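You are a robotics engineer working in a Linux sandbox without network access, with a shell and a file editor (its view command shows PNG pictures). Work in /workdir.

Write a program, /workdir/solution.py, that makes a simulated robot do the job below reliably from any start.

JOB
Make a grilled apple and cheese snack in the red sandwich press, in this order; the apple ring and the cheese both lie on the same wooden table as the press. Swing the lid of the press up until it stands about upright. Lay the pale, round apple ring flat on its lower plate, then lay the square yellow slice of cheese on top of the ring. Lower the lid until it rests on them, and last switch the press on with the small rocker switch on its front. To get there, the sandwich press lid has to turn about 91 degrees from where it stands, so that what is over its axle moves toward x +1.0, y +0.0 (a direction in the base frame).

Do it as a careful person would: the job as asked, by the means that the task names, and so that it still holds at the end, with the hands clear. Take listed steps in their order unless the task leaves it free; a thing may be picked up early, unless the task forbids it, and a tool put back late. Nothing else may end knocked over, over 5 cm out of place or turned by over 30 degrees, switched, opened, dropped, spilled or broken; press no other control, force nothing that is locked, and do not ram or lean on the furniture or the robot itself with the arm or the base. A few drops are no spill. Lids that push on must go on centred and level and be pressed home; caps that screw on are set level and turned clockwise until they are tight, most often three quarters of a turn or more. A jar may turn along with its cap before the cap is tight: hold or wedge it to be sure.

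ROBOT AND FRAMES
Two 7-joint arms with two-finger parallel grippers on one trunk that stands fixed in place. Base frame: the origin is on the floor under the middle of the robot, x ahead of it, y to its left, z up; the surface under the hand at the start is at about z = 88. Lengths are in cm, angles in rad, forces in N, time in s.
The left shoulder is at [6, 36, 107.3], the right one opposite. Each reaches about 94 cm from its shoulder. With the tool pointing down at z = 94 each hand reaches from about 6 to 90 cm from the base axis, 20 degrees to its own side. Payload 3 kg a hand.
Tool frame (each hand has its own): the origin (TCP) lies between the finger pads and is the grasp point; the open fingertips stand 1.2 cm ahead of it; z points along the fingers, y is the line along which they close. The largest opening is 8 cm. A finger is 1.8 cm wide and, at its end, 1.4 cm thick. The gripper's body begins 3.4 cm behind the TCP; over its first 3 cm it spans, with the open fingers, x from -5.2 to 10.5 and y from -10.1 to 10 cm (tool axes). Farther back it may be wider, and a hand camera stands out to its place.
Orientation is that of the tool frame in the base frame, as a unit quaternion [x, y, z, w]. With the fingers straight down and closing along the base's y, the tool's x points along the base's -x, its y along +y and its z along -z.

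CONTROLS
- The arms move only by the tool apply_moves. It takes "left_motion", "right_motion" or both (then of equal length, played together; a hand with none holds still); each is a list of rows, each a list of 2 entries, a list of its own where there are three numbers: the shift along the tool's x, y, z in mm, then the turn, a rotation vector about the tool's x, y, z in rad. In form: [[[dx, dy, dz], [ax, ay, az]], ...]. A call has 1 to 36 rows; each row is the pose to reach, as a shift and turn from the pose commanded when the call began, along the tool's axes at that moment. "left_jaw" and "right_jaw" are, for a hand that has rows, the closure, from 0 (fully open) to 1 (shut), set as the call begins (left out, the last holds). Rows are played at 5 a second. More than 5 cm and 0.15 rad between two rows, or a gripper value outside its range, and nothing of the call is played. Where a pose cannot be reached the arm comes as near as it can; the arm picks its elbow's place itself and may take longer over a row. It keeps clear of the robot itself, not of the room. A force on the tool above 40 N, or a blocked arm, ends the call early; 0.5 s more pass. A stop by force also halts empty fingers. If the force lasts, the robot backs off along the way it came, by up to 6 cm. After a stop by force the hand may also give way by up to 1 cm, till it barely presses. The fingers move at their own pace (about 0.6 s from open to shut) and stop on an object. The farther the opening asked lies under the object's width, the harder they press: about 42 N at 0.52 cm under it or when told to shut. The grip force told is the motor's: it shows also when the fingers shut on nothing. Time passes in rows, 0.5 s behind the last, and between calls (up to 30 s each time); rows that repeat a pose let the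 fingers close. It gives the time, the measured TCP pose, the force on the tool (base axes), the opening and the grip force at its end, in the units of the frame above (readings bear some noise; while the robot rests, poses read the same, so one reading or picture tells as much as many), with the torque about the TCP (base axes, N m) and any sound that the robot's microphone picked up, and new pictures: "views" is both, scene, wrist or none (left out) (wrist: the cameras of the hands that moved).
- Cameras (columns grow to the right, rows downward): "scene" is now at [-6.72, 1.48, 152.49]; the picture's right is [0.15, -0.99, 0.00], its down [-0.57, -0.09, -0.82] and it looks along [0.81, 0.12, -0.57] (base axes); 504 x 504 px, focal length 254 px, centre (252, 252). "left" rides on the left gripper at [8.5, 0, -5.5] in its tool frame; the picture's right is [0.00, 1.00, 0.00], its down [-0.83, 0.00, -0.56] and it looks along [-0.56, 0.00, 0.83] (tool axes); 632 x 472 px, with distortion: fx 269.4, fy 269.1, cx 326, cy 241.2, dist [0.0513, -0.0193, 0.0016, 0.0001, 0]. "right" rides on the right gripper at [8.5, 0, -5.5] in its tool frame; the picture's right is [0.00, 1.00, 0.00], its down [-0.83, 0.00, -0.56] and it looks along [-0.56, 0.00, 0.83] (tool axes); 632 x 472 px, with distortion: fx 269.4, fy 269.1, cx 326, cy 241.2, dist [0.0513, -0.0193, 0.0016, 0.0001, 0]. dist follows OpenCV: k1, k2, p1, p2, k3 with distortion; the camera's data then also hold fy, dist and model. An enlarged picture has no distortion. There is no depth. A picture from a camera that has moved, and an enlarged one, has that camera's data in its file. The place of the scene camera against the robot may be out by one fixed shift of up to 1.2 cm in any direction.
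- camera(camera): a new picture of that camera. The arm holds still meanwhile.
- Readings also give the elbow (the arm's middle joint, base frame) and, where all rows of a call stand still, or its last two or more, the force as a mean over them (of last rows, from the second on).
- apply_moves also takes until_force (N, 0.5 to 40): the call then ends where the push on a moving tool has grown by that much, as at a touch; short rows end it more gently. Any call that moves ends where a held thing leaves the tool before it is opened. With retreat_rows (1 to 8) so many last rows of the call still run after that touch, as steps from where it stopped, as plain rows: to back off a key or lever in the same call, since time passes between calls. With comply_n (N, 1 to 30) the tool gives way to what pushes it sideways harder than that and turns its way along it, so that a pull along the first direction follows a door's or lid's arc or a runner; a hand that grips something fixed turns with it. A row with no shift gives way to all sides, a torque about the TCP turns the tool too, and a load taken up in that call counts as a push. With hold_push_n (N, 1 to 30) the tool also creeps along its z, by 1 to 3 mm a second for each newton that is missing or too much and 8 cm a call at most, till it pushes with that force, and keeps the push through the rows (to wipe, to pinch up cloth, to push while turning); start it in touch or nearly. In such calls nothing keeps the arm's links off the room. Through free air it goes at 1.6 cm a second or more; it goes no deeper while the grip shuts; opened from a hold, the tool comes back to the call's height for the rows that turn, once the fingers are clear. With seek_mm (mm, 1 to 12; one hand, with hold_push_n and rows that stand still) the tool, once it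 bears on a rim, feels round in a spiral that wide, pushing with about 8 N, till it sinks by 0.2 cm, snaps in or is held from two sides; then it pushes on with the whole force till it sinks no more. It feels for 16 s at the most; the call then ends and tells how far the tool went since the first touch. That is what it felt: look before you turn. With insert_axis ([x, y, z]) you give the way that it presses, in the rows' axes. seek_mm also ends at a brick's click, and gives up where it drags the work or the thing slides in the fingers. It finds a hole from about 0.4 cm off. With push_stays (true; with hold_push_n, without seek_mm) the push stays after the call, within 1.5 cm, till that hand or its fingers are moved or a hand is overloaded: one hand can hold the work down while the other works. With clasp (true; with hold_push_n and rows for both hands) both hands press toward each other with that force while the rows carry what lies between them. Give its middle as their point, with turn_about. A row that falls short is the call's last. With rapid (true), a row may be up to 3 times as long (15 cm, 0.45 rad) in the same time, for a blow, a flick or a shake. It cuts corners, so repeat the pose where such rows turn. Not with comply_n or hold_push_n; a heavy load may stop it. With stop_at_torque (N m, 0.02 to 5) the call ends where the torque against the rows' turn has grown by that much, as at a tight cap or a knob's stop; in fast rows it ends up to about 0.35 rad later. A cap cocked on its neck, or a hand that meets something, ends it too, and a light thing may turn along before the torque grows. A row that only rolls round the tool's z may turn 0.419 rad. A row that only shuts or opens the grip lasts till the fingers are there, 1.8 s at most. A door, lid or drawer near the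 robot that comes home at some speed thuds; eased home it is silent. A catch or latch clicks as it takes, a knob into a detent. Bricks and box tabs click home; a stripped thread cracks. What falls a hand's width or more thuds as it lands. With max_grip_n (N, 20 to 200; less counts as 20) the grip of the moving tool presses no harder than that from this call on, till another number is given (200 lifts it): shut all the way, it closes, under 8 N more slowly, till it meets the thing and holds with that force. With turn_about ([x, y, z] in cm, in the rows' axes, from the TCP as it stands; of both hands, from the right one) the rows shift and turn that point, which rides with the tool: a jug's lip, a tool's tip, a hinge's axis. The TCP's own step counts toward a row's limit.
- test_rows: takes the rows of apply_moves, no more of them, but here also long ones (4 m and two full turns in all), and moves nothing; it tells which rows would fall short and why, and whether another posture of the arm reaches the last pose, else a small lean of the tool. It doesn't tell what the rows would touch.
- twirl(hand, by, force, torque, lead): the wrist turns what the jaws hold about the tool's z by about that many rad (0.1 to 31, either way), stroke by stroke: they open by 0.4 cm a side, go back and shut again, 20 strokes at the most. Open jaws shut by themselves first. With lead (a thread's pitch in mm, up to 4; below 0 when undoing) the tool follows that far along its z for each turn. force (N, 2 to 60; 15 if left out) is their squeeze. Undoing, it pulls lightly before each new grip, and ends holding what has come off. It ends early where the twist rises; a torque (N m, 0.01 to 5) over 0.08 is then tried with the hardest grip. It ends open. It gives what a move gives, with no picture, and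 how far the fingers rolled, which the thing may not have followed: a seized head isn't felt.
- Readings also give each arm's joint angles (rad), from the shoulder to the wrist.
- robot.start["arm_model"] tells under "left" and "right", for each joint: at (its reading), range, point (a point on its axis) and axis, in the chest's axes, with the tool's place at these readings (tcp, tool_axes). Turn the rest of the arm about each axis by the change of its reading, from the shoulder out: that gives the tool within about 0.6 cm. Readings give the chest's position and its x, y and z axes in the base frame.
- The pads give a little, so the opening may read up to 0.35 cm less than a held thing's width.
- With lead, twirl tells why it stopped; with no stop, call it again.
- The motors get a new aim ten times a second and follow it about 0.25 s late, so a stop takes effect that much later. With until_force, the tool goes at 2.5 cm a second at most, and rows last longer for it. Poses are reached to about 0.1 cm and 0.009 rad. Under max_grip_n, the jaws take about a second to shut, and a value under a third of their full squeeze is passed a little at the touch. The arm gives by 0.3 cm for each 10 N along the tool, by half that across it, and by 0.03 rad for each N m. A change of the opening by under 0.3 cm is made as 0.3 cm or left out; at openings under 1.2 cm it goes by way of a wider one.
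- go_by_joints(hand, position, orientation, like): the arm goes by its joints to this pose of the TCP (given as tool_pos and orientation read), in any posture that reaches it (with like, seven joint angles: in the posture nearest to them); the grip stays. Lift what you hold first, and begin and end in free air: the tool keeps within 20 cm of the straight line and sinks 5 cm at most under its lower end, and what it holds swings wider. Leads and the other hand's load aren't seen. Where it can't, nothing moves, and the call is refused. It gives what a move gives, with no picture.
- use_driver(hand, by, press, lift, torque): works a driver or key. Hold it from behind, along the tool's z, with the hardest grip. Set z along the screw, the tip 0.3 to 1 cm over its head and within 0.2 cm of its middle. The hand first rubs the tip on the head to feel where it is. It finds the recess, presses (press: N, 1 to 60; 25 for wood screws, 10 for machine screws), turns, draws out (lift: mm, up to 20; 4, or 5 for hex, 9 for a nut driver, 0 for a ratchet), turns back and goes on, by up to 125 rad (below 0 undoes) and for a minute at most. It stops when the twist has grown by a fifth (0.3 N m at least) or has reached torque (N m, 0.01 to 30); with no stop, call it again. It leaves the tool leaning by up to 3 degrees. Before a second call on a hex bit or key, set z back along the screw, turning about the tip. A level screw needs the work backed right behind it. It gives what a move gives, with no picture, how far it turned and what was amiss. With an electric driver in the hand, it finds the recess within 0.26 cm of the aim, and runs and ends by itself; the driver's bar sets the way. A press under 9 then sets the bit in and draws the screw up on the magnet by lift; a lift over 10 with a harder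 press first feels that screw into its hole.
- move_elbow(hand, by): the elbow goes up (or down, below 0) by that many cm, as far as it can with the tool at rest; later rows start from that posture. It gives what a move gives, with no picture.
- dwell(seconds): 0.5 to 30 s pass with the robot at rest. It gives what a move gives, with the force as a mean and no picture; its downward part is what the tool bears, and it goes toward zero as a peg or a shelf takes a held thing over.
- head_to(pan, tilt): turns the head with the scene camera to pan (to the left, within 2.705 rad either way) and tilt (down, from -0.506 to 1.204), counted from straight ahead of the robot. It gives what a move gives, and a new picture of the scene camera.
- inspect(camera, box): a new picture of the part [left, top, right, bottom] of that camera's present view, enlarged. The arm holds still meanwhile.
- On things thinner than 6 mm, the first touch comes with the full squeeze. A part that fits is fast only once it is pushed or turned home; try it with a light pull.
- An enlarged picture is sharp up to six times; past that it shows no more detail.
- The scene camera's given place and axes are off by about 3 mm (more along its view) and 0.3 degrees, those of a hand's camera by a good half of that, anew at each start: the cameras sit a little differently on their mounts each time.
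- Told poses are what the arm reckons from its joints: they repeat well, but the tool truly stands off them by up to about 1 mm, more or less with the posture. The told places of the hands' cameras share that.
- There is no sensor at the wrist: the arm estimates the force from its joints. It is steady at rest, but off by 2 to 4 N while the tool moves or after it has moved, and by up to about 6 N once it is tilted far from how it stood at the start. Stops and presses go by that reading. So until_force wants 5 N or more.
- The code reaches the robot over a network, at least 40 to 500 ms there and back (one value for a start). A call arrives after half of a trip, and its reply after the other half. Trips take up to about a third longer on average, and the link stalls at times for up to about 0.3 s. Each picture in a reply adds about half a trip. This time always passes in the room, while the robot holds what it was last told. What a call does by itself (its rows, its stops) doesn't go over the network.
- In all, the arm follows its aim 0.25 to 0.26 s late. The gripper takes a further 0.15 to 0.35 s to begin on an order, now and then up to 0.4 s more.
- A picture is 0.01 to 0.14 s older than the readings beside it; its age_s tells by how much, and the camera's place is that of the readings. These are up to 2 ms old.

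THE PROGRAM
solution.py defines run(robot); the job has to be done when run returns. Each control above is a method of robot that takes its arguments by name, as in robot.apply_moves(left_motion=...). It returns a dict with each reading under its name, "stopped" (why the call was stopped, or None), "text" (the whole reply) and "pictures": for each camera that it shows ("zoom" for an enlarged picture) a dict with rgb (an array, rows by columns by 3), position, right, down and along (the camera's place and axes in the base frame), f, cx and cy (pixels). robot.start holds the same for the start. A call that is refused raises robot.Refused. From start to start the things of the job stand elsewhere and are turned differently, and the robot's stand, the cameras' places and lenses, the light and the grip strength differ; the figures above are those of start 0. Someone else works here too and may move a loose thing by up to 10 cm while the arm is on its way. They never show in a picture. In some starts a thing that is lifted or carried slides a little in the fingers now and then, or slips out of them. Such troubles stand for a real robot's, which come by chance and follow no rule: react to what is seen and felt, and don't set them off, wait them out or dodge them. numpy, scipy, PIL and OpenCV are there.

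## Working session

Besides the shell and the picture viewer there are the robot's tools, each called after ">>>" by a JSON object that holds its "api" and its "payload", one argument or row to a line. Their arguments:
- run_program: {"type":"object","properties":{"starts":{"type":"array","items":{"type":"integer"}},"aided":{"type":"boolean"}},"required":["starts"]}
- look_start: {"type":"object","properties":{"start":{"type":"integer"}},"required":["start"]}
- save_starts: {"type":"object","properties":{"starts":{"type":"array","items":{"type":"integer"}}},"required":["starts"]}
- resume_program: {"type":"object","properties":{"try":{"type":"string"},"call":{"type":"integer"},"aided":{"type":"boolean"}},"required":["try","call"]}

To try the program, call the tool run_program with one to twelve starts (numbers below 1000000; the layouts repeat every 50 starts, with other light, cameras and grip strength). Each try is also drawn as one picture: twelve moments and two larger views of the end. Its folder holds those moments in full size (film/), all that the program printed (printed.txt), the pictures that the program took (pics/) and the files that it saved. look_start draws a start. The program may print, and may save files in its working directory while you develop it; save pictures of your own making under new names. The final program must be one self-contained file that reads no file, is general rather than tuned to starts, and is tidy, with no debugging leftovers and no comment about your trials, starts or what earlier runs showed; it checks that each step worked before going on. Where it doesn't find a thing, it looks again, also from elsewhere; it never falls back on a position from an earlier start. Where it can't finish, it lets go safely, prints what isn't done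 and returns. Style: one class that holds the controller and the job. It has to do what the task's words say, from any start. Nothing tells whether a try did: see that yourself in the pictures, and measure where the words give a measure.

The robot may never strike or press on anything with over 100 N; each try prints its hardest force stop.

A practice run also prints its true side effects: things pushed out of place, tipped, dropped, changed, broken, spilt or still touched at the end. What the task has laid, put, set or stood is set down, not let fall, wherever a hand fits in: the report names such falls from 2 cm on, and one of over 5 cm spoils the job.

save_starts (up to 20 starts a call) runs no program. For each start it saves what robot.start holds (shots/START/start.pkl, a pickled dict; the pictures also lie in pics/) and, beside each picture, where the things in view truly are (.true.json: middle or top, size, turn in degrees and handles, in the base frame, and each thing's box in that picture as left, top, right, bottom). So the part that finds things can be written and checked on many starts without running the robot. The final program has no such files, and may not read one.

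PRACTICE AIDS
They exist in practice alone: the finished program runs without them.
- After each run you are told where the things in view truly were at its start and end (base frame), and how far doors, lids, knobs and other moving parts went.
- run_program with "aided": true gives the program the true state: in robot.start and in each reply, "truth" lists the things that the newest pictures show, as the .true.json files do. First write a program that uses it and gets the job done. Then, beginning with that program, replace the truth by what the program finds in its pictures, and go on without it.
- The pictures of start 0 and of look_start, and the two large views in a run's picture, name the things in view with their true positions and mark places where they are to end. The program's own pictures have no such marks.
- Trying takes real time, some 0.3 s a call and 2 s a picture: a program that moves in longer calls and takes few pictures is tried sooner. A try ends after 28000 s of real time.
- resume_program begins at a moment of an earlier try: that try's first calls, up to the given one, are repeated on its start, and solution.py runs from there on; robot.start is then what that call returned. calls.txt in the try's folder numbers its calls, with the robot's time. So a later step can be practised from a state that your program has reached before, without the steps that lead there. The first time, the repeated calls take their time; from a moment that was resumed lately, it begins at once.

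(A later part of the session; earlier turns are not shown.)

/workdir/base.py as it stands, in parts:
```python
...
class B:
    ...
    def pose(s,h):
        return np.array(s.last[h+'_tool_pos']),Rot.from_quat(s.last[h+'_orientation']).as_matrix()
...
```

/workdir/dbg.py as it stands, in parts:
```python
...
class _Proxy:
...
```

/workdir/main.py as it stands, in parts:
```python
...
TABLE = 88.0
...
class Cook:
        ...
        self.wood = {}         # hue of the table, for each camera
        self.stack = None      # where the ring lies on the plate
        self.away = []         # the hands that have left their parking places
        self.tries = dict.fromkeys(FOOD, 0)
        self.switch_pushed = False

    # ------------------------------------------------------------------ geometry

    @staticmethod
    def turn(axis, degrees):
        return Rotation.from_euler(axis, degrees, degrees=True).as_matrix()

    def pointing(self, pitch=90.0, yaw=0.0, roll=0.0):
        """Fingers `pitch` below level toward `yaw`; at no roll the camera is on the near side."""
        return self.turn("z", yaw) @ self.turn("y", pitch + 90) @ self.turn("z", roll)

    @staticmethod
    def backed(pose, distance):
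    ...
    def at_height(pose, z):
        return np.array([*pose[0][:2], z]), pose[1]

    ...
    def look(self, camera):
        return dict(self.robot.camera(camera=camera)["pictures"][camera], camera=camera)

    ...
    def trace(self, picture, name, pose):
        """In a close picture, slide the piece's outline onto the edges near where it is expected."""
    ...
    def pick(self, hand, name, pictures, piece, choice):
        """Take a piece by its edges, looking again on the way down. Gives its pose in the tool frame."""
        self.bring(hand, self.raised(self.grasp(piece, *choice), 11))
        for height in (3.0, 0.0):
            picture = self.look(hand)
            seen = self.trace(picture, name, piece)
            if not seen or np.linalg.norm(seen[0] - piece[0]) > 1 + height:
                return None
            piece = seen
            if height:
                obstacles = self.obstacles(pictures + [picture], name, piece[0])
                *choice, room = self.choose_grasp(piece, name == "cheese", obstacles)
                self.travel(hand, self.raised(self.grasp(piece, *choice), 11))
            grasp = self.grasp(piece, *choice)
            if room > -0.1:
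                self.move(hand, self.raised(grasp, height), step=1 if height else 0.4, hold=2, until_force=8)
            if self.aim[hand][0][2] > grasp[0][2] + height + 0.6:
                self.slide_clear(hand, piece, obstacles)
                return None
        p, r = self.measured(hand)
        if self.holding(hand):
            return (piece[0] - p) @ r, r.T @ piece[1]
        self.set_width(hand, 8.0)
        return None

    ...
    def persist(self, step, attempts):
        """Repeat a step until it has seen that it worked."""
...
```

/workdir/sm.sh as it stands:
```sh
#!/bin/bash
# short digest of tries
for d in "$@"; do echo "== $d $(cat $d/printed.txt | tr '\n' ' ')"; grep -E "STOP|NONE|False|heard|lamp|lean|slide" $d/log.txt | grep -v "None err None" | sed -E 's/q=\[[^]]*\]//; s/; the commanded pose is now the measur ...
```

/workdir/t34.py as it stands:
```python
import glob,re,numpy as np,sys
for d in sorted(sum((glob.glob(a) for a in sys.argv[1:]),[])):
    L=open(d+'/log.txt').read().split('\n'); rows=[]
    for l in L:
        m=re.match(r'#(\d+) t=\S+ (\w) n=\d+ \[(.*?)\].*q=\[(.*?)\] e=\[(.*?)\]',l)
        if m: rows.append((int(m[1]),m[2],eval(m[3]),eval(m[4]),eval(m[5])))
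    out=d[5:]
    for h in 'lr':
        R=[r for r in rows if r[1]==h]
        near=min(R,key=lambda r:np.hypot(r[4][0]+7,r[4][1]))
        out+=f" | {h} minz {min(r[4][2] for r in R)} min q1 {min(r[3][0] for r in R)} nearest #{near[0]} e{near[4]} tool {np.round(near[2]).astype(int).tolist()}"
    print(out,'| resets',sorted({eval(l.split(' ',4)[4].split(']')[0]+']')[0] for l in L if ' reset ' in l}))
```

```bash
cd /workdir; ./sm.sh runs/034_* ; grep -H DROPPED runs/034_*/log.txt | cut -c1-100 | head -30; python3 t34.py 'runs/034_*'
```

```text
== runs/034_start12 
#41 t=88 l n=17 [54.77, 0.33, 90.26] F[-0.4, -0.1, 0.7] w=5.68 g=17.3  e=[22, 24, 134] STOP stopped in row 17 (left hand): the force on the tool changed by as much as was asked; the commande
#42 t=89 l n=12 [55.22, 0.36, 90.27] F[0.6, 0.0, 1.2] w=5.62 g=18.7  e=[22, 24, 133] STOP stopped in row 4 (left hand): the force on the tool changed by as much as was asked; the commanded p
   > trace apple ring left NONE at [70.79, 5.29, 93.8] err [15.59, 4.99, 5.1] tyaw 111.0 
   > spot apple ring left r42 NONE true [55.2, 0.3, 89.0] 
   > spot apple ring right r42 NONE true [55.2, 0.3, 89.0] 
   > spot apple ring scene r42 NONE true [55.2, 0.3, 89.0] 
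#90 t=193 l n=18 [55.71, 1.16, 93.91] F[0.5, 1.2, 0.1] w=5.98 g=0.0  e=[22, 27, 134] STOP stopped in row 8 (left hand): the held thing left the tool 
   > trace cheese left NONE at [71.01, 5.11, 94.4] err [15.81, 4.51, 6.45] tyaw -122.0 
   > spot apple ring left r42 NONE true [73.3, 5.0, 94.1] 
   > spot apple ring right r42 NONE true [73.3, 5.0, 94.1] 
   > spot apple ring scene r42 NONE true [73.3, 5.0, 94.1] 
== runs/034_start151 
#40 t=89 r n=12 [46.57, -2.91, 89.43] F[-0.2, 0.2, -0.6] w=5.6 g=17.5  e=[18, -28, 137] STOP stopped in row 10 (right hand): the force on the tool changed by as much as was asked; the comman
   > trace apple ring right NONE at [61.06, -0.15, 93.8] err [14.56, 2.75, 5.8] tyaw 54.0 
#57 t=127 r n=14 [61.09, -0.13, 97.18] F[-0.3, -1.1, 0.6] w=5.45 g=0.0  e=[24, -25, 133] STOP stopped in row 14 (right hand): the held thing left the tool 
   > trace cheese left NONE at [38.37, -9.03, 88.0] err [5.97, 4.47, 0.05] tyaw -8.0 
#95 t=220 l n=12 [44.91, -6.24, 89.38] F[-2.2, -1.5, -0.4] w=6.45 g=18.3  e=[19, 24, 135] STOP stopped in row 3 (left hand): the force on the tool changed by as much as was asked; the comman
   > trace cheese left NONE at [60.81, -0.17, 94.4] err [16.11, 6.03, 6.45] tyaw 64.0 
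   > spot apple ring left r42 NONE true [60.8, -0.3, 94.1] 
   > spot apple ring right r42 NONE true [60.8, -0.3, 94.1] 
   > spot apple ring scene r42 NONE true [60.8, -0.3, 94.1] 
== runs/034_start18 
#39 t=84 r n=17 [49.77, -16.0, 90.14] F[-2.5, 0.2, 0.6] w=5.73 g=15.7  e=[15, -30, 138] STOP stopped in row 16 (right hand): the force on the tool passed its limit at 40 N (the readings are 
#40 t=85 r n=12 [49.86, -15.98, 90.17] F[-1.4, 1.6, -1.3] w=5.73 g=15.7  e=[16, -30, 138] STOP stopped in row 2 (right hand): the force on the tool changed by as much as was asked; the comma
   > trace apple ring right NONE at [66.1, -0.05, 93.8] err [16.5, 15.95, 5.8] tyaw -99.0 
#78 t=173 r n=18 [50.16, -0.15, 94.07] F[-1.1, 1.2, -0.9] w=6.46 g=15.9  e=[18, -26, 136] STOP stopped in row 9 (right hand): the force on the tool changed by as much as was asked; the comma
#79 t=174 r n=12 [51.17, -0.13, 94.16] F[-1.5, 0.6, -0.8] w=6.46 g=15.8  e=[18, -26, 136] STOP stopped in row 5 (right hand): the force on the tool changed by as much as was asked; the comma
   > trace cheese right NONE at [66.21, -0.18, 94.4] err [16.51, 0.12, 6.45] tyaw 122.0 
   > spot apple ring left r42 NONE true [66.0, -0.3, 94.1] 
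   > spot apple ring right r42 NONE true [66.0, -0.3, 94.1] 
   > spot apple ring scene r42 NONE true [66.0, -0.3, 94.1] 
== runs/034_start21 
   > trace apple ring right NONE at [71.33, -0.03, 93.8] err [15.03, 5.17, 5.8] tyaw -160.0 
   > spot apple ring scene r42 NONE true [56.3, -5.2, 88.3] 
   > trace cheese right NONE at [71.4, -0.22, 94.4] err [18.2, 3.18, 6.45] tyaw -166.0 
#92 t=202 r n=7 [71.38, -0.19, 96.03] F[-1.4, 0.5, 1.9] w=6.42 g=17.3  e=[30, -22, 125] STOP stopped in row 6 (right hand): the force on the tool changed by as much as was asked; the command
   > spot apple ring left r42 NONE true [71.1, -0.1, 94.1] 
   > spot apple ring right r42 NONE true [71.1, -0.1, 94.1] 
   > spot apple ring scene r42 NONE true [71.1, -0.1, 94.1] 
== runs/034_start25 
   > trace apple ring right NONE at [61.18, -0.1, 93.8] err [13.58, 5.3, 3.4] tyaw 35.0 
   > spot apple ring left r42 NONE true [47.6, -5.4, 90.7] 
   > spot apple ring right r42 NONE true [47.6, -5.4, 90.7] 
#64 t=124 r n=10 [47.79, -5.38, 91.54] F[1.7, -0.3, 0.4] w=7.96 g=0.0  e=[16, -28, 137] STOP stopped in row 9 (right hand): the force on the tool changed by as much as was asked; the command
   > choose_slide [-4.83, -1.29, 0.0] 0 
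#68 t=137 r n=36 [48.04, -5.39, 94.18] F[-0.7, -0.8, 1.4] w=0.32 g=0.1  e=[15, -29, 138] STOP stopped in row 22 (right hand): the force on the tool changed by as much as was asked; the comma
   > slide_clear done 
   > spot cheese left r42 NONE true [39.3, 3.3, 88.4] 
#118 t=243 r n=12 [45.37, 1.87, 89.47] F[2.3, 0.4, -0.2] w=6.48 g=17.1  e=[19, -26, 136] STOP stopped in row 5 (right hand): the force on the tool changed by as much as was asked; the comman
   > trace cheese right NONE at [61.15, -0.3, 94.4] err [15.95, -2.2, 6.45] tyaw 156.0 
   > spot cheese right r42 NONE true [45.2, 1.9, 88.4] 
#133 t=272 r n=10 [45.39, 1.92, 89.86] F[-0.2, 0.2, -1.6] w=7.96 g=0.0  e=[18, -26, 136] STOP stopped in row 9 (right hand): the force on the tool changed by as much as was asked; the comman
   > spot apple ring left r42 NONE true [61.0, -0.4, 94.1] 
   > spot apple ring right r42 NONE true [61.0, -0.4, 94.1] 
   > spot apple ring scene r42 NONE true [61.0, -0.4, 94.1] 
== runs/034_start29 
   > trace apple ring right NONE at [53.4, -5.79, 88.0] err [2.7, -7.19, 0.0] tyaw -167.0 
#51 t=121 r n=12 [54.7, 0.95, 89.43] F[-2.9, 2.2, 1.9] w=5.82 g=18.2  e=[22, -24, 133] STOP stopped in row 3 (right hand): the force on the tool changed by as much as was asked; the commande
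   > trace apple ring right NONE at [71.34, -0.23, 93.8] err [16.74, -1.13, 5.8] tyaw -138.0 
#101 t=249 r n=18 [55.87, -5.94, 95.33] F[-0.2, 0.7, 0.1] w=6.45 g=19.8  e=[23, -35, 135] STOP stopped in row 7 (right hand): the force on the tool changed by as much as was asked; the comma
   > trace cheese right NONE at [71.39, -0.28, 94.4] err [16.69, 5.92, 6.45] tyaw -3.0 
#119 t=293 r n=16 [54.92, -6.1, 97.49] F[-0.4, 1.4, 0.5] w=5.43 g=0.0  e=[19, -30, 137] STOP stopped in row 5 (right hand): the held thing left the tool 
   > trace cheese right NONE at [71.39, -0.28, 94.4] err [16.59, 5.82, 6.45] tyaw -4.0 
   > spot apple ring left r42 NONE true [71.3, -0.3, 94.1] 
   > spot apple ring right r42 NONE true [71.3, -0.3, 94.1] 
   > spot apple ring scene r42 NONE true [71.3, -0.3, 94.1] 
== runs/034_start3 
   > trace apple ring right NONE at [66.13, -5.0, 93.8] err [13.13, 1.0, 5.8] tyaw 106.0 
   > spot apple ring left r42 NONE true [53.0, -6.0, 88.3] 
   > spot apple ring scene r42 NONE true [53.0, -6.0, 88.3] 
   > trace apple ring right NONE at [52.6, -6.04, 88.23] err [-0.34, -0.05, 0.22] tyaw 106.0 
   > trace apple ring right NONE at [52.58, -6.11, 88.21] err [-0.35, -0.12, 0.2] tyaw 106.0 
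   > spot apple ring left r42 NONE true [53.0, -6.0, 88.3] 
   > spot apple ring scene r42 NONE true [53.0, -6.0, 88.3] 
   > trace apple ring right NONE at [52.54, -6.11, 88.24] err [-0.39, -0.11, 0.23] tyaw 106.0 
   > spot apple ring scene r42 NONE true [53.0, -6.0, 88.3] 
#114 t=229 r n=13 [54.96, -5.91, 97.17] F[0.4, 0.1, 0.7] w=3.26 g=0.0  e=[18, -28, 137] STOP stopped in row 6 (right hand): the held thing left the tool 
   > trace apple ring right NONE at [66.16, -5.0, 93.8] err [18.96, 1.1, 5.8] tyaw 105.0 
#142 t=287 r n=8 [66.05, -4.92, 95.17] F[1.0, 2.9, 3.7] w=5.78 g=18.5  e=[26, -25, 131] STOP stopped in row 8 (right hand): the force on the tool changed by as much as was asked; the command
#162 t=332 r n=18 [49.71, -6.35, 89.95] F[0.6, 0.0, 1.7] w=6.44 g=17.1  e=[18, -28, 137] STOP stopped in row 18 (right hand): the force on the tool changed by as much as was asked; the comma
#163 t=333 r n=12 [49.76, -6.35, 89.98] F[1.3, 0.5, -0.2] w=6.44 g=18.0  e=[18, -28, 136] STOP stopped in row 2 (right hand): the force on the tool changed by as much as was asked; the comma
   > trace cheese right NONE at [66.33, -4.83, 94.4] err [16.63, 1.57, 6.45] tyaw -60.0 
   > spot apple ring left r42 NONE true [66.2, -4.8, 94.1] 
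   > spot apple ring right r42 NONE true [66.2, -4.8, 94.1] 
   > spot apple ring scene r42 NONE true [66.2, -4.8, 94.1] 
== runs/034_start37 
   > spot apple ring left r42 NONE true [49.1, 7.7, 88.3] 
   > trace apple ring left NONE at [71.02, 4.95, 93.8] err [13.22, -2.35, 3.4] tyaw 37.0 
   > spot apple ring left r42 NONE true [57.8, 7.3, 90.7] 
   > spot apple ring right r42 NONE true [57.8, 7.3, 90.7] 
   > spot apple ring scene r42 NONE true [57.8, 7.3, 90.7] 
#83 t=180 l n=18 [55.07, 4.9, 93.97] F[2.5, 0.0, 1.3] w=6.44 g=21.0  e=[20, 29, 136] STOP stopped in row 10 (left hand): the force on the tool changed by as much as was asked; the commanded 
#84 t=182 l n=12 [56.15, 4.96, 94.02] F[1.5, -0.2, 1.2] w=6.44 g=20.4  e=[21, 28, 135] STOP stopped in row 6 (left hand): the force on the tool changed by as much as was asked; the commanded
   > trace cheese left NONE at [70.83, 4.8, 94.4] err [15.53, -0.5, 6.45] tyaw 163.0 
   > spot apple ring left r42 NONE true [70.7, 4.9, 94.1] 
   > spot apple ring right r42 NONE true [70.7, 4.9, 94.1] 
   > spot apple ring scene r42 NONE true [70.7, 4.9, 94.1] 
== runs/034_start44 
   > trace apple ring left NONE at [61.05, 5.13, 93.8] err [13.25, 6.53, 3.4] tyaw -143.0 
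   > spot apple ring left r42 NONE true [47.8, -1.4, 90.7] 
   > spot apple ring right r42 NONE true [47.8, -1.4, 90.7] 
   > spot apple ring scene r42 NONE true [47.8, -1.4, 90.7] 
#85 t=172 l n=18 [25.64, 5.31, 95.84] F[1.9, -0.8, -0.3] w=5.98 g=0.0  e=[-3, 35, 139] STOP stopped in row 4 (left hand): the held thing left the tool 
#88 t=182 l n=12 [45.18, 5.09, 89.4] F[0.8, -0.7, -1.0] w=0.0 g=0.0  e=[17, 30, 137] STOP stopped in row 5 (left hand): the force on the tool passed its limit at 40 N (the readings are from 
   > trace cheese left NONE at [60.94, 5.15, 94.4] err [35.24, -0.25, 6.45] tyaw -139.0 
   > spot apple ring left r42 NONE true [60.9, 5.2, 94.1] 
   > spot apple ring right r42 NONE true [60.9, 5.2, 94.1] 
   > spot apple ring scene r42 NONE true [60.9, 5.2, 94.1] 
== runs/034_start7 
#39 t=78 r n=17 [49.33, -10.23, 90.28] F[1.2, -1.5, 2.0] w=6.02 g=17.1  e=[19, -33, 137] STOP stopped in row 16 (right hand): the force on the tool changed by as much as was asked; the comma
#40 t=80 r n=12 [51.33, -10.2, 90.31] F[-0.1, 1.6, 0.3] w=5.98 g=16.9  e=[20, -34, 136] STOP stopped in row 9 (right hand): the force on the tool changed by as much as was asked; the command
   > trace apple ring right NONE at [66.0, -5.13, 93.8] err [15.2, 4.87, 5.3] tyaw 16.0 
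   > spot apple ring left r42 NONE true [50.8, -10.0, 88.8] 
   > spot apple ring right r42 NONE true [50.8, -10.0, 88.8] 
   > spot apple ring scene r42 NONE true [50.8, -10.0, 88.8] 
   > trace cheese right NONE at [66.0, -5.23, 94.4] err [13.5, 0.47, 3.95] tyaw 180.0 
   > spot cheese left r42 NONE true [52.5, -5.7, 90.9] 
   > spot cheese right r42 NONE true [52.5, -5.7, 90.9] 
   > spot cheese scene r42 NONE true [52.5, -5.7, 90.9] 
   > spot apple ring left r42 NONE true [66.5, -4.6, 94.1] 
   > spot apple ring right r42 NONE true [66.5, -4.6, 94.1] 
   > spot apple ring scene r42 NONE true [66.5, -4.6, 94.1] 
runs/034_start12/log.txt:DROPPED apple ring 26.390470198879125
runs/034_start12/log.txt:DROPPED cheese 25.640991235624412
runs/034_start151/log.txt:DROPPED apple ring 26.86228398881327
runs/034_start151/log.txt:DROPPED cheese 26.60522695213601
runs/034_start18/log.txt:DROPPED apple ring 26.607027543087728
runs/034_start18/log.txt:DROPPED cheese 26.33972296671078
runs/034_start21/log.txt:DROPPED apple ring 27.045807361485913
runs/034_start21/log.txt:DROPPED cheese 25.732890202600387
runs/034_start25/log.txt:DROPPED apple ring 26.601292250170637
runs/034_start25/log.txt:DROPPED cheese 26.958663050186175
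runs/034_start29/log.txt:DROPPED apple ring 26.93712081417472
runs/034_start29/log.txt:DROPPED cheese 25.760828767310013
runs/034_start3/log.txt:DROPPED apple ring 26.480237539639777
runs/034_start3/log.txt:DROPPED cheese 26.797232428970403
runs/034_start37/log.txt:DROPPED apple ring 26.673769165200497
runs/034_start37/log.txt:DROPPED cheese 26.26205123428345
runs/034_start44/log.txt:DROPPED apple ring 26.744728787823366
runs/034_start44/log.txt:DROPPED cheese 27.075239924946597
runs/034_start7/log.txt:DROPPED apple ring 26.920665129092033
runs/034_start7/log.txt:DROPPED cheese 25.8674732398159
034_start12 | l minz 125 min q1 0.3 nearest #37 e(15, 24, 136) tool [34, -8, 89] | r minz 125 min q1 0.3 nearest #48 e(-14, -46, 131) tool [34, -36, 130] | resets [0.4, 0.7, 0.8]
034_start151 | l minz 126 min q1 0.2 nearest #88 e(15, 23, 136) tool [32, -14, 92] | r minz 125 min q1 0.4 nearest #108 e(13, -28, 138) tool [42, 10, 112] | resets [0.4, 0.7, 0.8]
034_start18 | l minz 128 min q1 0.3 nearest #14 e(9, 32, 140) tool [47, 5, 100] | r minz 125 min q1 0.5 nearest #74 e(15, -26, 137) tool [42, 0, 89] | resets [0.6, 0.7, 0.8]
034_start21 | l minz 117 min q1 0.4 nearest #12 e(7, 34, 140) tool [48, 5, 105] | r minz 125 min q1 0.3 nearest #71 e(12, -29, 139) tool [35, -3, 89] | resets [0.7, 0.8]
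034_start25 | l minz 129 min q1 0.2 nearest #49 e(13, 28, 138) tool [43, -10, 112] | r minz 125 min q1 0.4 nearest #108 e(11, -30, 139) tool [39, 4, 100] | resets [0.4, 0.7, 0.8]
034_start29 | l minz 119 min q1 0.2 nearest #12 e(7, 34, 140) tool [49, 5, 105] | r minz 125 min q1 -0.4 nearest #106 e(-14, -33, 133) tool [34, -36, 130] | resets [0.2, 0.4, 0.7, 0.8]
034_start3 | l minz 130 min q1 0.4 nearest #4 e(-13, 49, 130) tool [34, 36, 130] | r minz 128 min q1 0.3 nearest #49 e(14, -28, 138) tool [48, 5, 112] | resets [0.6, 0.8, 0.9]
034_start37 | l minz 124 min q1 0.4 nearest #77 e(8, 32, 140) tool [34, 5, 92] | r minz 130 min q1 0.4 nearest #6 e(-14, -48, 130) tool [34, -36, 130] | resets [0.7, 0.8]
034_start44 | l minz 128 min q1 0.2 nearest #83 e(3, 32, 140) tool [26, 5, 89] | r minz 128 min q1 0.5 nearest #45 e(-12, -49, 131) tool [34, -36, 130] | resets [0.5, 0.7, 0.8]
034_start7 | l minz 127 min q1 0.7 nearest #4 e(-10, 56, 127) tool [34, 36, 130] | r minz 128 min q1 -0.3 nearest #35 e(-5, -32, 138) tool [30, -19, 89] | resets [0.6, 0.8]
```

```bash
cd /workdir; grep -nE "fit_press|DROPPED|^#(4[0-9]|8[6-9]|9[0-4]) " runs/034_start12/log.txt | sed -E 's/q=\[[^]]*\]//' | cut -c1-170; echo; sed -n '/DROPPED apple/,/#114/p' runs/034_start3/log.txt | grep -v fit_press | sed -E 's/q=\[[^]]*\]//' | cut -c1-170; ls runs/034_start3/pics | tr '\n' ' '
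```

```text
1:   > fit_press False ['l', 'r'] None err None q 0.0 (0.5s)
2:   > fit_press True ['l', 'r'] [84.09, 5.08, -0.08, -0.1] err [-0.31, 0.08, -0.08, -0.1] q 0.0 (0.5s)
7:   > fit_press True ['l', 'r'] [84.32, 5.24, -0.23, -0.53] err [-0.08, 0.24, -0.23, -0.53] q 0.0 (0.7s)
10:   > fit_press True ['l'] [84.24, 5.39, 0.23, 0.11] err [-0.16, 0.39, 0.23, 0.11] q 0.0 (0.2s)
20:   > fit_press True ['l', 'r'] [84.28, 5.14, -0.46, 101.53] err [-0.12, 0.14, -0.46, 1.53] q 0.0 (0.6s)
21:   > fit_press True ['l', 'r'] [84.29, 5.17, -0.51, 101.31] err [-0.11, 0.17, -0.51, 1.31] q 0.0 (0.6s)
38:#40 t=84 l n=5 [54.71, 0.45, 97.24] F[0.2, -0.1, 0.1] w=5.68 g=17.3  e=[19, 26, 136]  
39:#41 t=88 l n=17 [54.77, 0.33, 90.26] F[-0.4, -0.1, 0.7] w=5.68 g=17.3  e=[22, 24, 134] STOP stopped in row 17 (left hand): the force on the tool changed by as much as 
40:#42 t=89 l n=12 [55.22, 0.36, 90.27] F[0.6, 0.0, 1.2] w=5.62 g=18.7  e=[22, 24, 133] STOP stopped in row 4 (left hand): the force on the tool changed by as much as was
41:#43 t=92 l n=7 [54.98, 0.34, 90.3] F[-7.1, 1.6, 2.5] w=7.94 g=0.1  e=[22, 24, 134]  
42:DROPPED apple ring 26.390470198879125
43:#44 t=94 l n=7 [55.25, 0.32, 99.29] F[0.2, 0.0, -1.1] w=8.0 g=0.1  e=[19, 27, 136]  
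45:#46 t=98 l n=19 [34.08, 36.06, 129.86] F[-1.7, -0.4, -0.6] w=8.0 g=0.0  e=[-11, 55, 128]  
46:#47 t=100 reset l [0.7, -1.1, -0.4, 2.3, -0.2, 1.6, -0.7]  
47:#48 t=102 r n=11 [33.98, -35.95, 130.0] F[-2.9, -0.5, 1.2] w=8.0 g=0.2  e=[-14, -46, 131]  
48:#49 t=104 reset r [0.7, -1.1, -0.5, 2.3, -0.1, 1.6, -0.7]  
49:   > fit_press True ['l', 'r'] [84.56, 5.24, 0.54, 101.37] err [-0.04, 0.14, -0.61, 1.37] q 0.0 (0.6s)
78:   > fit_press True ['l', 'r'] [84.54, 5.2, 0.99, 101.33] err [-0.06, 0.1, -0.16, 1.33] q 0.0 (0.6s)
93:#86 t=182 l n=10 [51.25, -1.35, 89.38] F[0.2, -0.9, 0.4] w=8.0 g=0.1  e=[21, 25, 134]  
94:#87 t=185 l n=7 [51.26, -1.35, 89.38] F[0.2, -0.9, 0.3] w=6.46 g=19.2  e=[21, 25, 134]  
95:#88 t=189 l n=16 [58.88, 1.23, 97.81] F[0.1, 0.0, 0.5] w=6.46 g=19.1  e=[22, 27, 134]  
96:#89 t=191 l n=5 [55.71, 1.12, 97.72] F[0.0, -0.5, 0.0] w=6.43 g=18.2  e=[21, 28, 135]  
97:#90 t=193 l n=18 [55.71, 1.16, 93.91] F[0.5, 1.2, 0.1] w=5.98 g=0.0  e=[22, 27, 134] STOP stopped in row 8 (left hand): the held thing left the tool; the commanded pos
98:#91 t=196 l n=12 [58.89, 1.13, 93.95] F[-1.0, -0.6, 0.2] w=0.0 g=29.8  e=[24, 27, 133]  
99:#92 t=199 l n=7 [58.34, 0.89, 93.93] F[-15.5, -1.2, 1.7] w=7.86 g=0.1  e=[24, 27, 133]  
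100:DROPPED cheese 25.640991235624412
101:#93 t=201 l n=7 [58.82, 1.2, 103.02] F[0.7, 0.0, 0.3] w=7.99 g=0.0  e=[21, 28, 135]  
105:   > fit_press True ['l', 'r'] [85.89, 5.28, -3.01, 101.59] err [-0.11, 0.18, -0.15, 1.59] q 0.0 (0.6s)
109:   > fit_press True ['l', 'r'] [85.92, 5.3, -3.11, 101.73] err [-0.08, 0.2, -0.24, 1.73] q 0.0 (0.6s)
135:   > fit_press True ['l', 'r'] [85.93, 5.29, -3.09, 101.43] err [-0.07, 0.19, -0.23, 1.43] q 0.0 (0.6s)
160:   > fit_press True ['l', 'r'] [85.89, 5.26, -3.22, 101.59] err [-0.11, 0.16, -0.36, 1.59] q 0.0 (0.6s)

DROPPED apple ring 26.480237539639777
#42 t=85 r n=7 [53.1, -6.03, 98.52] F[0.6, 1.2, -1.5] w=7.99 g=0.1  e=[16, -29, 138]  
   > trace apple ring right NONE at [66.13, -5.0, 93.8] err [13.13, 1.0, 5.8] tyaw 106.0 (0.0s)
#44 t=89 r n=16 [33.85, -35.85, 130.02] F[0.6, 0.8, 1.0] w=7.99 g=0.1  e=[-9, -56, 128]  
#45 t=90 reset r [0.8, -1.1, -0.4, 2.3, -0.2, 1.7, -0.6]  
   > spot apple ring left r42 NONE true [53.0, -6.0, 88.3] (0.2s)
   > spot apple ring right r42 [52.61, -5.98, 88.0] err [-0.39, 0.02, 0.0] dyaw -16 (0.2s)
   > spot apple ring scene r42 NONE true [53.0, -6.0, 88.3] (0.1s)
#49 t=96 r n=16 [47.54, 5.23, 111.97] F[0.3, 1.7, -0.2] w=7.99 g=0.0  e=[14, -28, 138]  
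#50 t=97 r n=3 [47.64, 5.2, 112.0] F[0.5, 1.5, -0.3] w=7.99 g=0.2  e=[14, -28, 138]  
#51 t=98 r n=3 [47.66, 5.18, 112.02] F[0.5, 2.5, -0.5] w=7.99 g=0.1  e=[14, -28, 138]  
#53 t=101 r n=7 [47.65, -14.86, 112.03] F[0.8, 2.0, -0.7] w=7.99 g=0.1  e=[6, -38, 140]  
#55 t=104 r n=13 [34.11, -35.92, 130.03] F[0.6, 2.4, -0.5] w=7.99 g=0.2  e=[-9, -56, 129]  
#56 t=105 reset r [0.8, -1.1, -0.4, 2.3, -0.2, 1.7, -0.7]  
   > fit_piece apple ring share 0.0 [52.51, -6.1, 88.52] normal [0.22, -0.03, 0.98] true [53.0, -6.0, 88.3] (3.4s)
   > choose_grasp [-10.0, 0.0] room 0.25 n=1834 (0.0s)
#57 t=112 r n=14 [52.45, -5.98, 110.09] F[0.3, 1.2, -0.5] w=7.99 g=0.1  e=[13, -32, 139]  
#58 t=117 r n=12 [52.45, -6.09, 100.31] F[-0.3, 1.6, 1.4] w=7.99 g=0.2  e=[15, -30, 138]  
   > trace apple ring right [52.6, -6.04, 88.23] moved [0.15, 0.05] yaw -7 err [-0.34, -0.05, 0.22] tyaw 106.0 (0.0s)
   > choose_grasp [0.0, 0.0] room 0.25 n=1825 (0.0s)
#60 t=119 r n=2 [52.66, -6.0, 100.4] F[0.6, 1.9, 0.2] w=7.99 g=0.1  e=[15, -30, 138]  
#61 t=123 r n=11 [52.6, -6.09, 92.35] F[-0.6, 1.5, 0.4] w=7.99 g=0.0  e=[18, -27, 136]  
   > trace apple ring right NONE at [52.6, -6.04, 88.23] err [-0.34, -0.05, 0.22] tyaw 106.0 (0.0s)
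#63 t=128 r n=18 [33.99, -35.96, 130.0] F[1.7, -0.5, -1.7] w=7.99 g=0.2  e=[-9, -55, 129]  
#64 t=129 reset r [0.8, -1.1, -0.4, 2.3, -0.2, 1.7, -0.6]  
#68 t=134 r n=15 [47.47, 5.21, 112.14] F[0.7, 1.9, 0.5] w=7.99 g=0.0  e=[14, -29, 138]  
#69 t=135 r n=3 [47.67, 5.08, 112.06] F[-0.7, 3.0, 0.1] w=7.99 g=0.1  e=[14, -28, 138]  
#70 t=136 r n=3 [47.66, 5.1, 111.96] F[0.0, 1.7, 0.4] w=7.99 g=0.0  e=[14, -28, 138]  
#72 t=139 r n=8 [47.63, -14.91, 111.89] F[-0.5, 1.6, 0.4] w=7.99 g=0.1  e=[6, -38, 140]  
#74 t=142 r n=13 [33.9, -35.92, 130.03] F[1.6, 1.4, -0.1] w=7.99 g=0.0  e=[-9, -56, 129]  
#75 t=143 reset r [0.8, -1.1, -0.4, 2.3, -0.2, 1.7, -0.6]  
   > fit_piece apple ring share 0.0 [52.55, -6.12, 88.5] normal [0.24, -0.02, 0.97] true [53.0, -6.0, 88.3] (3.6s)
   > choose_grasp [0.0, 0.0] room 0.25 n=1823 (0.0s)
#76 t=150 r n=14 [52.56, -6.16, 109.99] F[-0.3, 1.1, 0.1] w=7.99 g=0.0  e=[13, -32, 139]  
#77 t=155 r n=12 [52.59, -6.13, 100.37] F[0.4, 1.7, 0.4] w=7.99 g=0.1  e=[15, -30, 138]  
   > trace apple ring right [52.58, -6.11, 88.21] moved [0.1, 0.0] yaw 32 err [-0.35, -0.12, 0.2] tyaw 106.0 (0.0s)
   > choose_grasp [0.0, 0.0] room 0.25 n=1819 (0.0s)
#79 t=157 r n=1 [52.58, -6.13, 100.37] F[0.5, 0.0, -0.4] w=7.99 g=0.1  e=[15, -30, 138]  
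#80 t=161 r n=11 [52.74, -6.08, 92.34] F[-0.7, 1.8, 1.6] w=7.99 g=0.0  e=[18, -27, 136]  
   > trace apple ring right NONE at [52.58, -6.11, 88.21] err [-0.35, -0.12, 0.2] tyaw 106.0 (0.0s)
#82 t=166 r n=18 [34.16, -36.16, 129.94] F[-0.4, 0.9, -0.7] w=7.99 g=0.2  e=[-9, -55, 129]  
#83 t=168 reset r [0.8, -1.1, -0.4, 2.3, -0.2, 1.7, -0.7]  
   > spot apple ring left r42 NONE true [53.0, -6.0, 88.3] (0.1s)
   > spot apple ring right r42 [52.62, -5.93, 88.0] err [-0.38, 0.07, 0.0] dyaw -16 (0.1s)
   > spot apple ring scene r42 NONE true [53.0, -6.0, 88.3] (0.1s)
#87 t=174 r n=16 [47.5, 5.17, 111.88] F[2.0, 0.9, -0.7] w=7.99 g=0.2  e=[14, -29, 138]  
#88 t=175 r n=3 [47.68, 5.14, 111.99] F[0.0, 0.6, -0.5] w=7.99 g=0.0  e=[14, -28, 138]  
#89 t=176 r n=3 [47.65, 5.15, 112.02] F[0.2, 1.1, -0.1] w=7.99 g=0.0  e=[14, -28, 138]  
#91 t=178 r n=7 [47.58, -14.83, 112.08] F[-0.5, 1.2, -1.0] w=7.99 g=0.0  e=[6, -38, 140]  
#93 t=182 r n=13 [34.08, -36.02, 129.97] F[1.0, -0.2, -0.1] w=7.99 g=0.0  e=[-9, -55, 129]  
#94 t=183 reset r [0.8, -1.1, -0.4, 2.3, -0.2, 1.7, -0.6]  
   > fit_piece apple ring share 0.0 [52.56, -6.11, 88.53] normal [0.24, -0.01, 0.97] true [53.0, -6.0, 88.3] (3.1s)
   > choose_grasp [0.0, 0.0] room 0.25 n=1832 (0.0s)
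#95 t=190 r n=14 [52.41, -6.04, 110.1] F[0.7, 0.8, -0.9] w=7.99 g=0.0  e=[13, -32, 139]  
#96 t=194 r n=12 [52.61, -6.08, 100.3] F[-0.8, 1.2, 1.4] w=7.99 g=0.0  e=[15, -30, 138]  
   > trace apple ring right [52.54, -6.11, 88.24] moved [0.05, 0.0] yaw 100 err [-0.39, -0.11, 0.23] tyaw 106.0 (0.0s)
   > choose_grasp [0.0, 0.0] room 0.25 n=1831 (0.0s)
#98 t=196 r n=1 [52.6, -6.16, 100.36] F[-0.4, 2.5, 1.1] w=7.99 g=0.2  e=[15, -30, 138]  
#99 t=200 r n=11 [52.6, -6.16, 92.36] F[1.5, 1.2, 1.2] w=7.99 g=0.0  e=[18, -27, 136]  
   > trace apple ring right NONE at [52.54, -6.11, 88.24] err [-0.39, -0.11, 0.23] tyaw 106.0 (0.0s)
#101 t=205 r n=18 [34.05, -36.01, 129.89] F[0.5, 0.9, -0.5] w=7.99 g=0.0  e=[-9, -56, 129]  
#102 t=206 reset r [0.8, -1.1, -0.4, 2.3, -0.2, 1.7, -0.7]  
   > spot apple ring left r42 [52.78, -6.1, 88.0] err [-0.22, -0.1, 0.0] dyaw -16 (0.1s)
   > spot apple ring right r42 [52.55, -6.02, 88.0] err [-0.45, -0.02, 0.0] dyaw -16 (0.1s)
   > spot apple ring scene r42 NONE true [53.0, -6.0, 88.3] (0.1s)
   > choose_grasp [0.0, 0.0] room 0.25 n=1845 (0.0s)
#106 t=211 r n=14 [52.77, -6.01, 110.08] F[-0.3, 1.6, 0.3] w=7.99 g=0.0  e=[13, -32, 139]  
#107 t=216 r n=12 [52.76, -6.04, 100.39] F[-0.4, 0.9, 1.7] w=7.99 g=0.0  e=[15, -30, 138]  
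   > trace apple ring right [52.83, -6.15, 88.0] moved [0.05, -0.05] yaw 90 err [-0.17, -0.15, 0.0] tyaw 106.0 (0.0s)
   > choose_grasp [0.0, 0.0] room 0.25 n=1867 (0.0s)
#109 t=217 r n=1 [52.84, -6.17, 100.42] F[-0.7, -0.2, 1.8] w=7.99 g=0.0  e=[15, -30, 138]  
#110 t=222 r n=11 [52.85, -6.12, 92.3] F[0.1, 1.4, 1.2] w=7.99 g=0.0  e=[18, -27, 136]  
   > trace apple ring right [53.08, -6.1, 88.0] moved [0.25, 0.05] yaw 90 err [0.08, -0.1, 0.0] tyaw 106.0 (0.0s)
#112 t=225 r n=10 [53.08, -6.09, 89.37] F[0.4, 1.1, 1.7] w=7.99 g=0.0  e=[19, -26, 135]  
#113 t=228 r n=7 [53.08, -6.09, 89.37] F[0.2, 1.1, 1.3] w=5.8 g=17.9  e=[19, -26, 135]  
#114 t=229 r n=13 [54.96, -5.91, 97.17] F[0.4, 0.1, 0.7] w=3.26 g=0.0  e=[18, -28, 137] STOP stopped in row 6 (right hand): the held thing left the tool; the commanded po
000_left.json 000_left.png 000_right.json 000_right.png 000_scene.json 000_scene.png 001_left.json 001_left.png 002_right.json 002_right.png 003_scene.json 003_scene.png 009_left.json 009_left.png 010_right.json 010_right.png 011_scene.json 011_scene.png 015_right.json 015_right.png 028_left.json 028_left.png 029_right.json 029_right.png 030_scene.json 030_scene.png 031_left.json 031_left.png 032_right.json 032_right.png 033_scene.json 033_scene.png 037_right.json 037_right.png 041_right.json 041_right.png 053_right.json 053_right.png 057_left.json 057_left.png 058_right.json 058_right.png 059_scene.json 059_scene.png 064_right.json 064_right.png 066_right.json 066_right.png 073_right.json 073_right.png 077_right.json 077_right.png 081_left.json 081_left.png 082_right.json 082_right.png 083_scene.json 083_scene.png 088_right.json 088_right.png 090_right.json 090_right.png 097_right.json 097_right.png 100_right.json 100_right.png 104_left.json 104_left.png 105_right.json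 105_right.png 106_scene.json 106_scene.png 110_right.json 110_right.png 113_right.json 113_right.png 119_right.json 119_right.png 123_right.json 123_right.png 126_left.json 126_left.png 127_right.json 127_right.png 128_scene.json 128_scene.png 131_right.json 131_right.png 135_right.json 135_right.png 143_right.json 143_right.png 146_left.json 146_left.png 147_right.json 147_right.png 149_scene.json 149_scene.png 153_right.json 153_right.png 155_right.json 155_right.png 161_right.json 161_right.png 165_right.json 165_right.png 175_right.json 175_right.png 178_left.json 178_left.png 179_right.json 179_right.png 180_scene.json 180_scene.png 183_right.json 183_right.png 186_right.json 186_right.png 197_right.json 197_right.png 200_left.json 200_left.png 201_right.json 201_right.png 202_scene.json 202_scene.png 205_right.json 205_right.png 208_right.json 208_right.png 217_right.json 217_right.png 221_left.json 221_left.png 222_right.json 222_right.png 223_scene.json 223_scene.png 224_scene.json 224_scene.png 
```

```bash
cd /workdir; cat > patch11.py <<'EOF'
s=open('main.py').read()
old='''            seen = self.trace(picture, name, piece)
            if not seen or'''
new='''            seen = self.trace(picture, name, piece) or self.trace(picture, name, self.level_on_table(piece))
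            if not seen or'''
assert old in s
s=s.replace(old,new)
old='''    @staticmethod
    def lean(pose):'''
new='''    def level_on_table(self, pose):
        yaw = np.degrees(np.arctan2(pose[1][1, 0], pose[1][0, 0]))
        return self.at_height((pose[0], self.turn("z", yaw)), TABLE)

    @staticmethod
    def lean(pose):'''
assert old in s
s=s.replace(old,new)
open('main.py','w').write(s)
EOF
python3 patch11.py
cat > ex13.py <<'EOF'

def run(robot):
    p=_Proxy(robot); c=Cook(p); c.look('scene'); l=p.T['sandwich press lid']
    c.press=np.array([*l['pivot'][:2],0,l['now']]); c.away=['right']
    try:
        c.tries['apple ring']=2
        print(c.persist(c.lay_ring,3))
    finally: open('log.txt','w').write('\n'.join(_out)+'\n')
EOF
cat main.py dbg.py ex13.py > solution.py; sed -n 36,48p runs/034_start3/calls.txt | cut -c1-150
```

```text
36 69.3 s apply_moves
37 71.8 s apply_moves
38 73.5 s apply_moves
39 77.6 s apply_moves
40 80.6 s apply_moves
41 83.1 s apply_moves
42 85.2 s apply_moves
43 85.3 s camera
44 89.3 s apply_moves
45 90.2 s go_by_joints
46 90.4 s camera
47 90.6 s camera
48 90.8 s camera
```

View /workdir/runs/034_start3/pics/077_right.png

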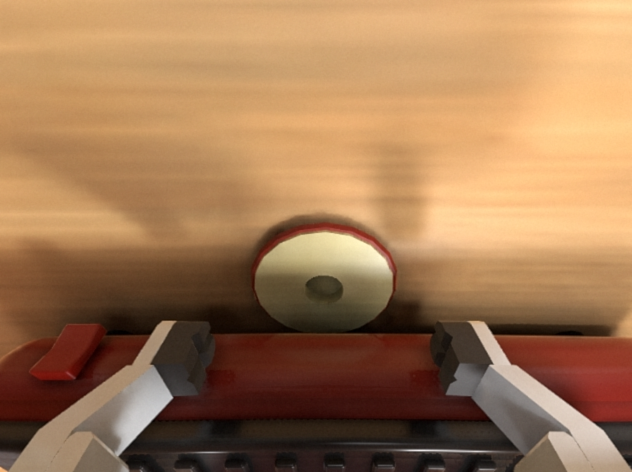

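>>> {"api": "resume_program", "payload": {
  "try": "034_start3",
  "call": 43,
  "aided": true
}}

```text
start 3: the program ran to its end; ended at 189 s after 52 calls; force stops 3, the hardest at 40 N; side effects: toastie was pushed out of place; picture: runs/035_start3/film.png
truly, at the start (base frame, cm): sandwich press lid middle [65.3, -5.0, 97.3], turned to -0.0 degrees (shut 0.0, open 100.0); apple ring middle [48.6, -6.3, 88.3], turned 103.0 degrees; raclette cheese middle [29.5, -9.1, 88.4], turned -59.0 degrees; sandwich press switch middle [53.9, -16.0, 90.8], turned to -7.0 degrees (shut -7.0, open 7.0)
truly, at the end (base frame, cm): sandwich press lid middle [90.1, -3.6, 108.6], turned to 100.0 degrees (shut 0.0, open 100.0); apple ring middle [72.2, -3.7, 94.1], turned 175.0 degrees; second sandwich press plate top [72.1, -3.6, 93.8], turned -90.0 degrees; raclette cheese middle [29.5, -9.1, 88.4], turned -59.0 degrees; sandwich press switch middle [60.1, -14.6, 90.8], turned to -7.0 degrees (shut -7.0, open 7.0); sandwich press middle [73.8, -3.6, 91.4], turned -90.0 degrees; sandwich press cord middle [90.6, -21.2, 89.6]; sandwich press plug middle [93.8, -25.0, 97.5], turned -90.0 degrees; wafer iron plug middle [93.8, 23.0, 97.5], turned -90.0 degrees; wafer iron cord middle [87.3, 28.5, 89.4]; chilled dough ball middle [35.1, 36.9, 89.6], turned -91.0 degrees; chilled dough ball middle [40.6, 36.9, 89.6], turned -91.0 degrees; chilled dough ball middle [35.1, 42.7, 89.6], turned -91.0 degrees; chilled dough ball middle [40.6, 42.7, 89.6], turned -91.0 degrees; wafer plate middle [37.0, 13.0, 89.2], turned -90.0 degrees; chilled dough ball middle [35.1, 48.5, 89.6], turned -91.0 degrees
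truly, parts that move: sandwich press lid turns from 0 (shut) to 100 (open) degrees: -0 at the start, -0 to 100 on the way, 100 at the end; sandwich press switch turns from -7 (shut) to 7 (open) degrees: -7 at the start, -7 to -7 on the way, -7 at the end; wafer iron dial turns from 0 (shut) to 60 (open) degrees: 0 at the start, 0 to 0 on the way, 0 at the end; nut mill crank turns from 0 (shut) to 360 (open) degrees: 0 at the start, 0 to 0 on the way, 0 at the end; top tin drawer slides from 0 (shut) to 410 (open) mm: 0 at the start, 0 to 0 on the way, 0 at the end; wafer iron lid turns from 0 (shut) to 100 (open) degrees: -0 at the start, -0 to -0 on the way, -0 at the end
True
```

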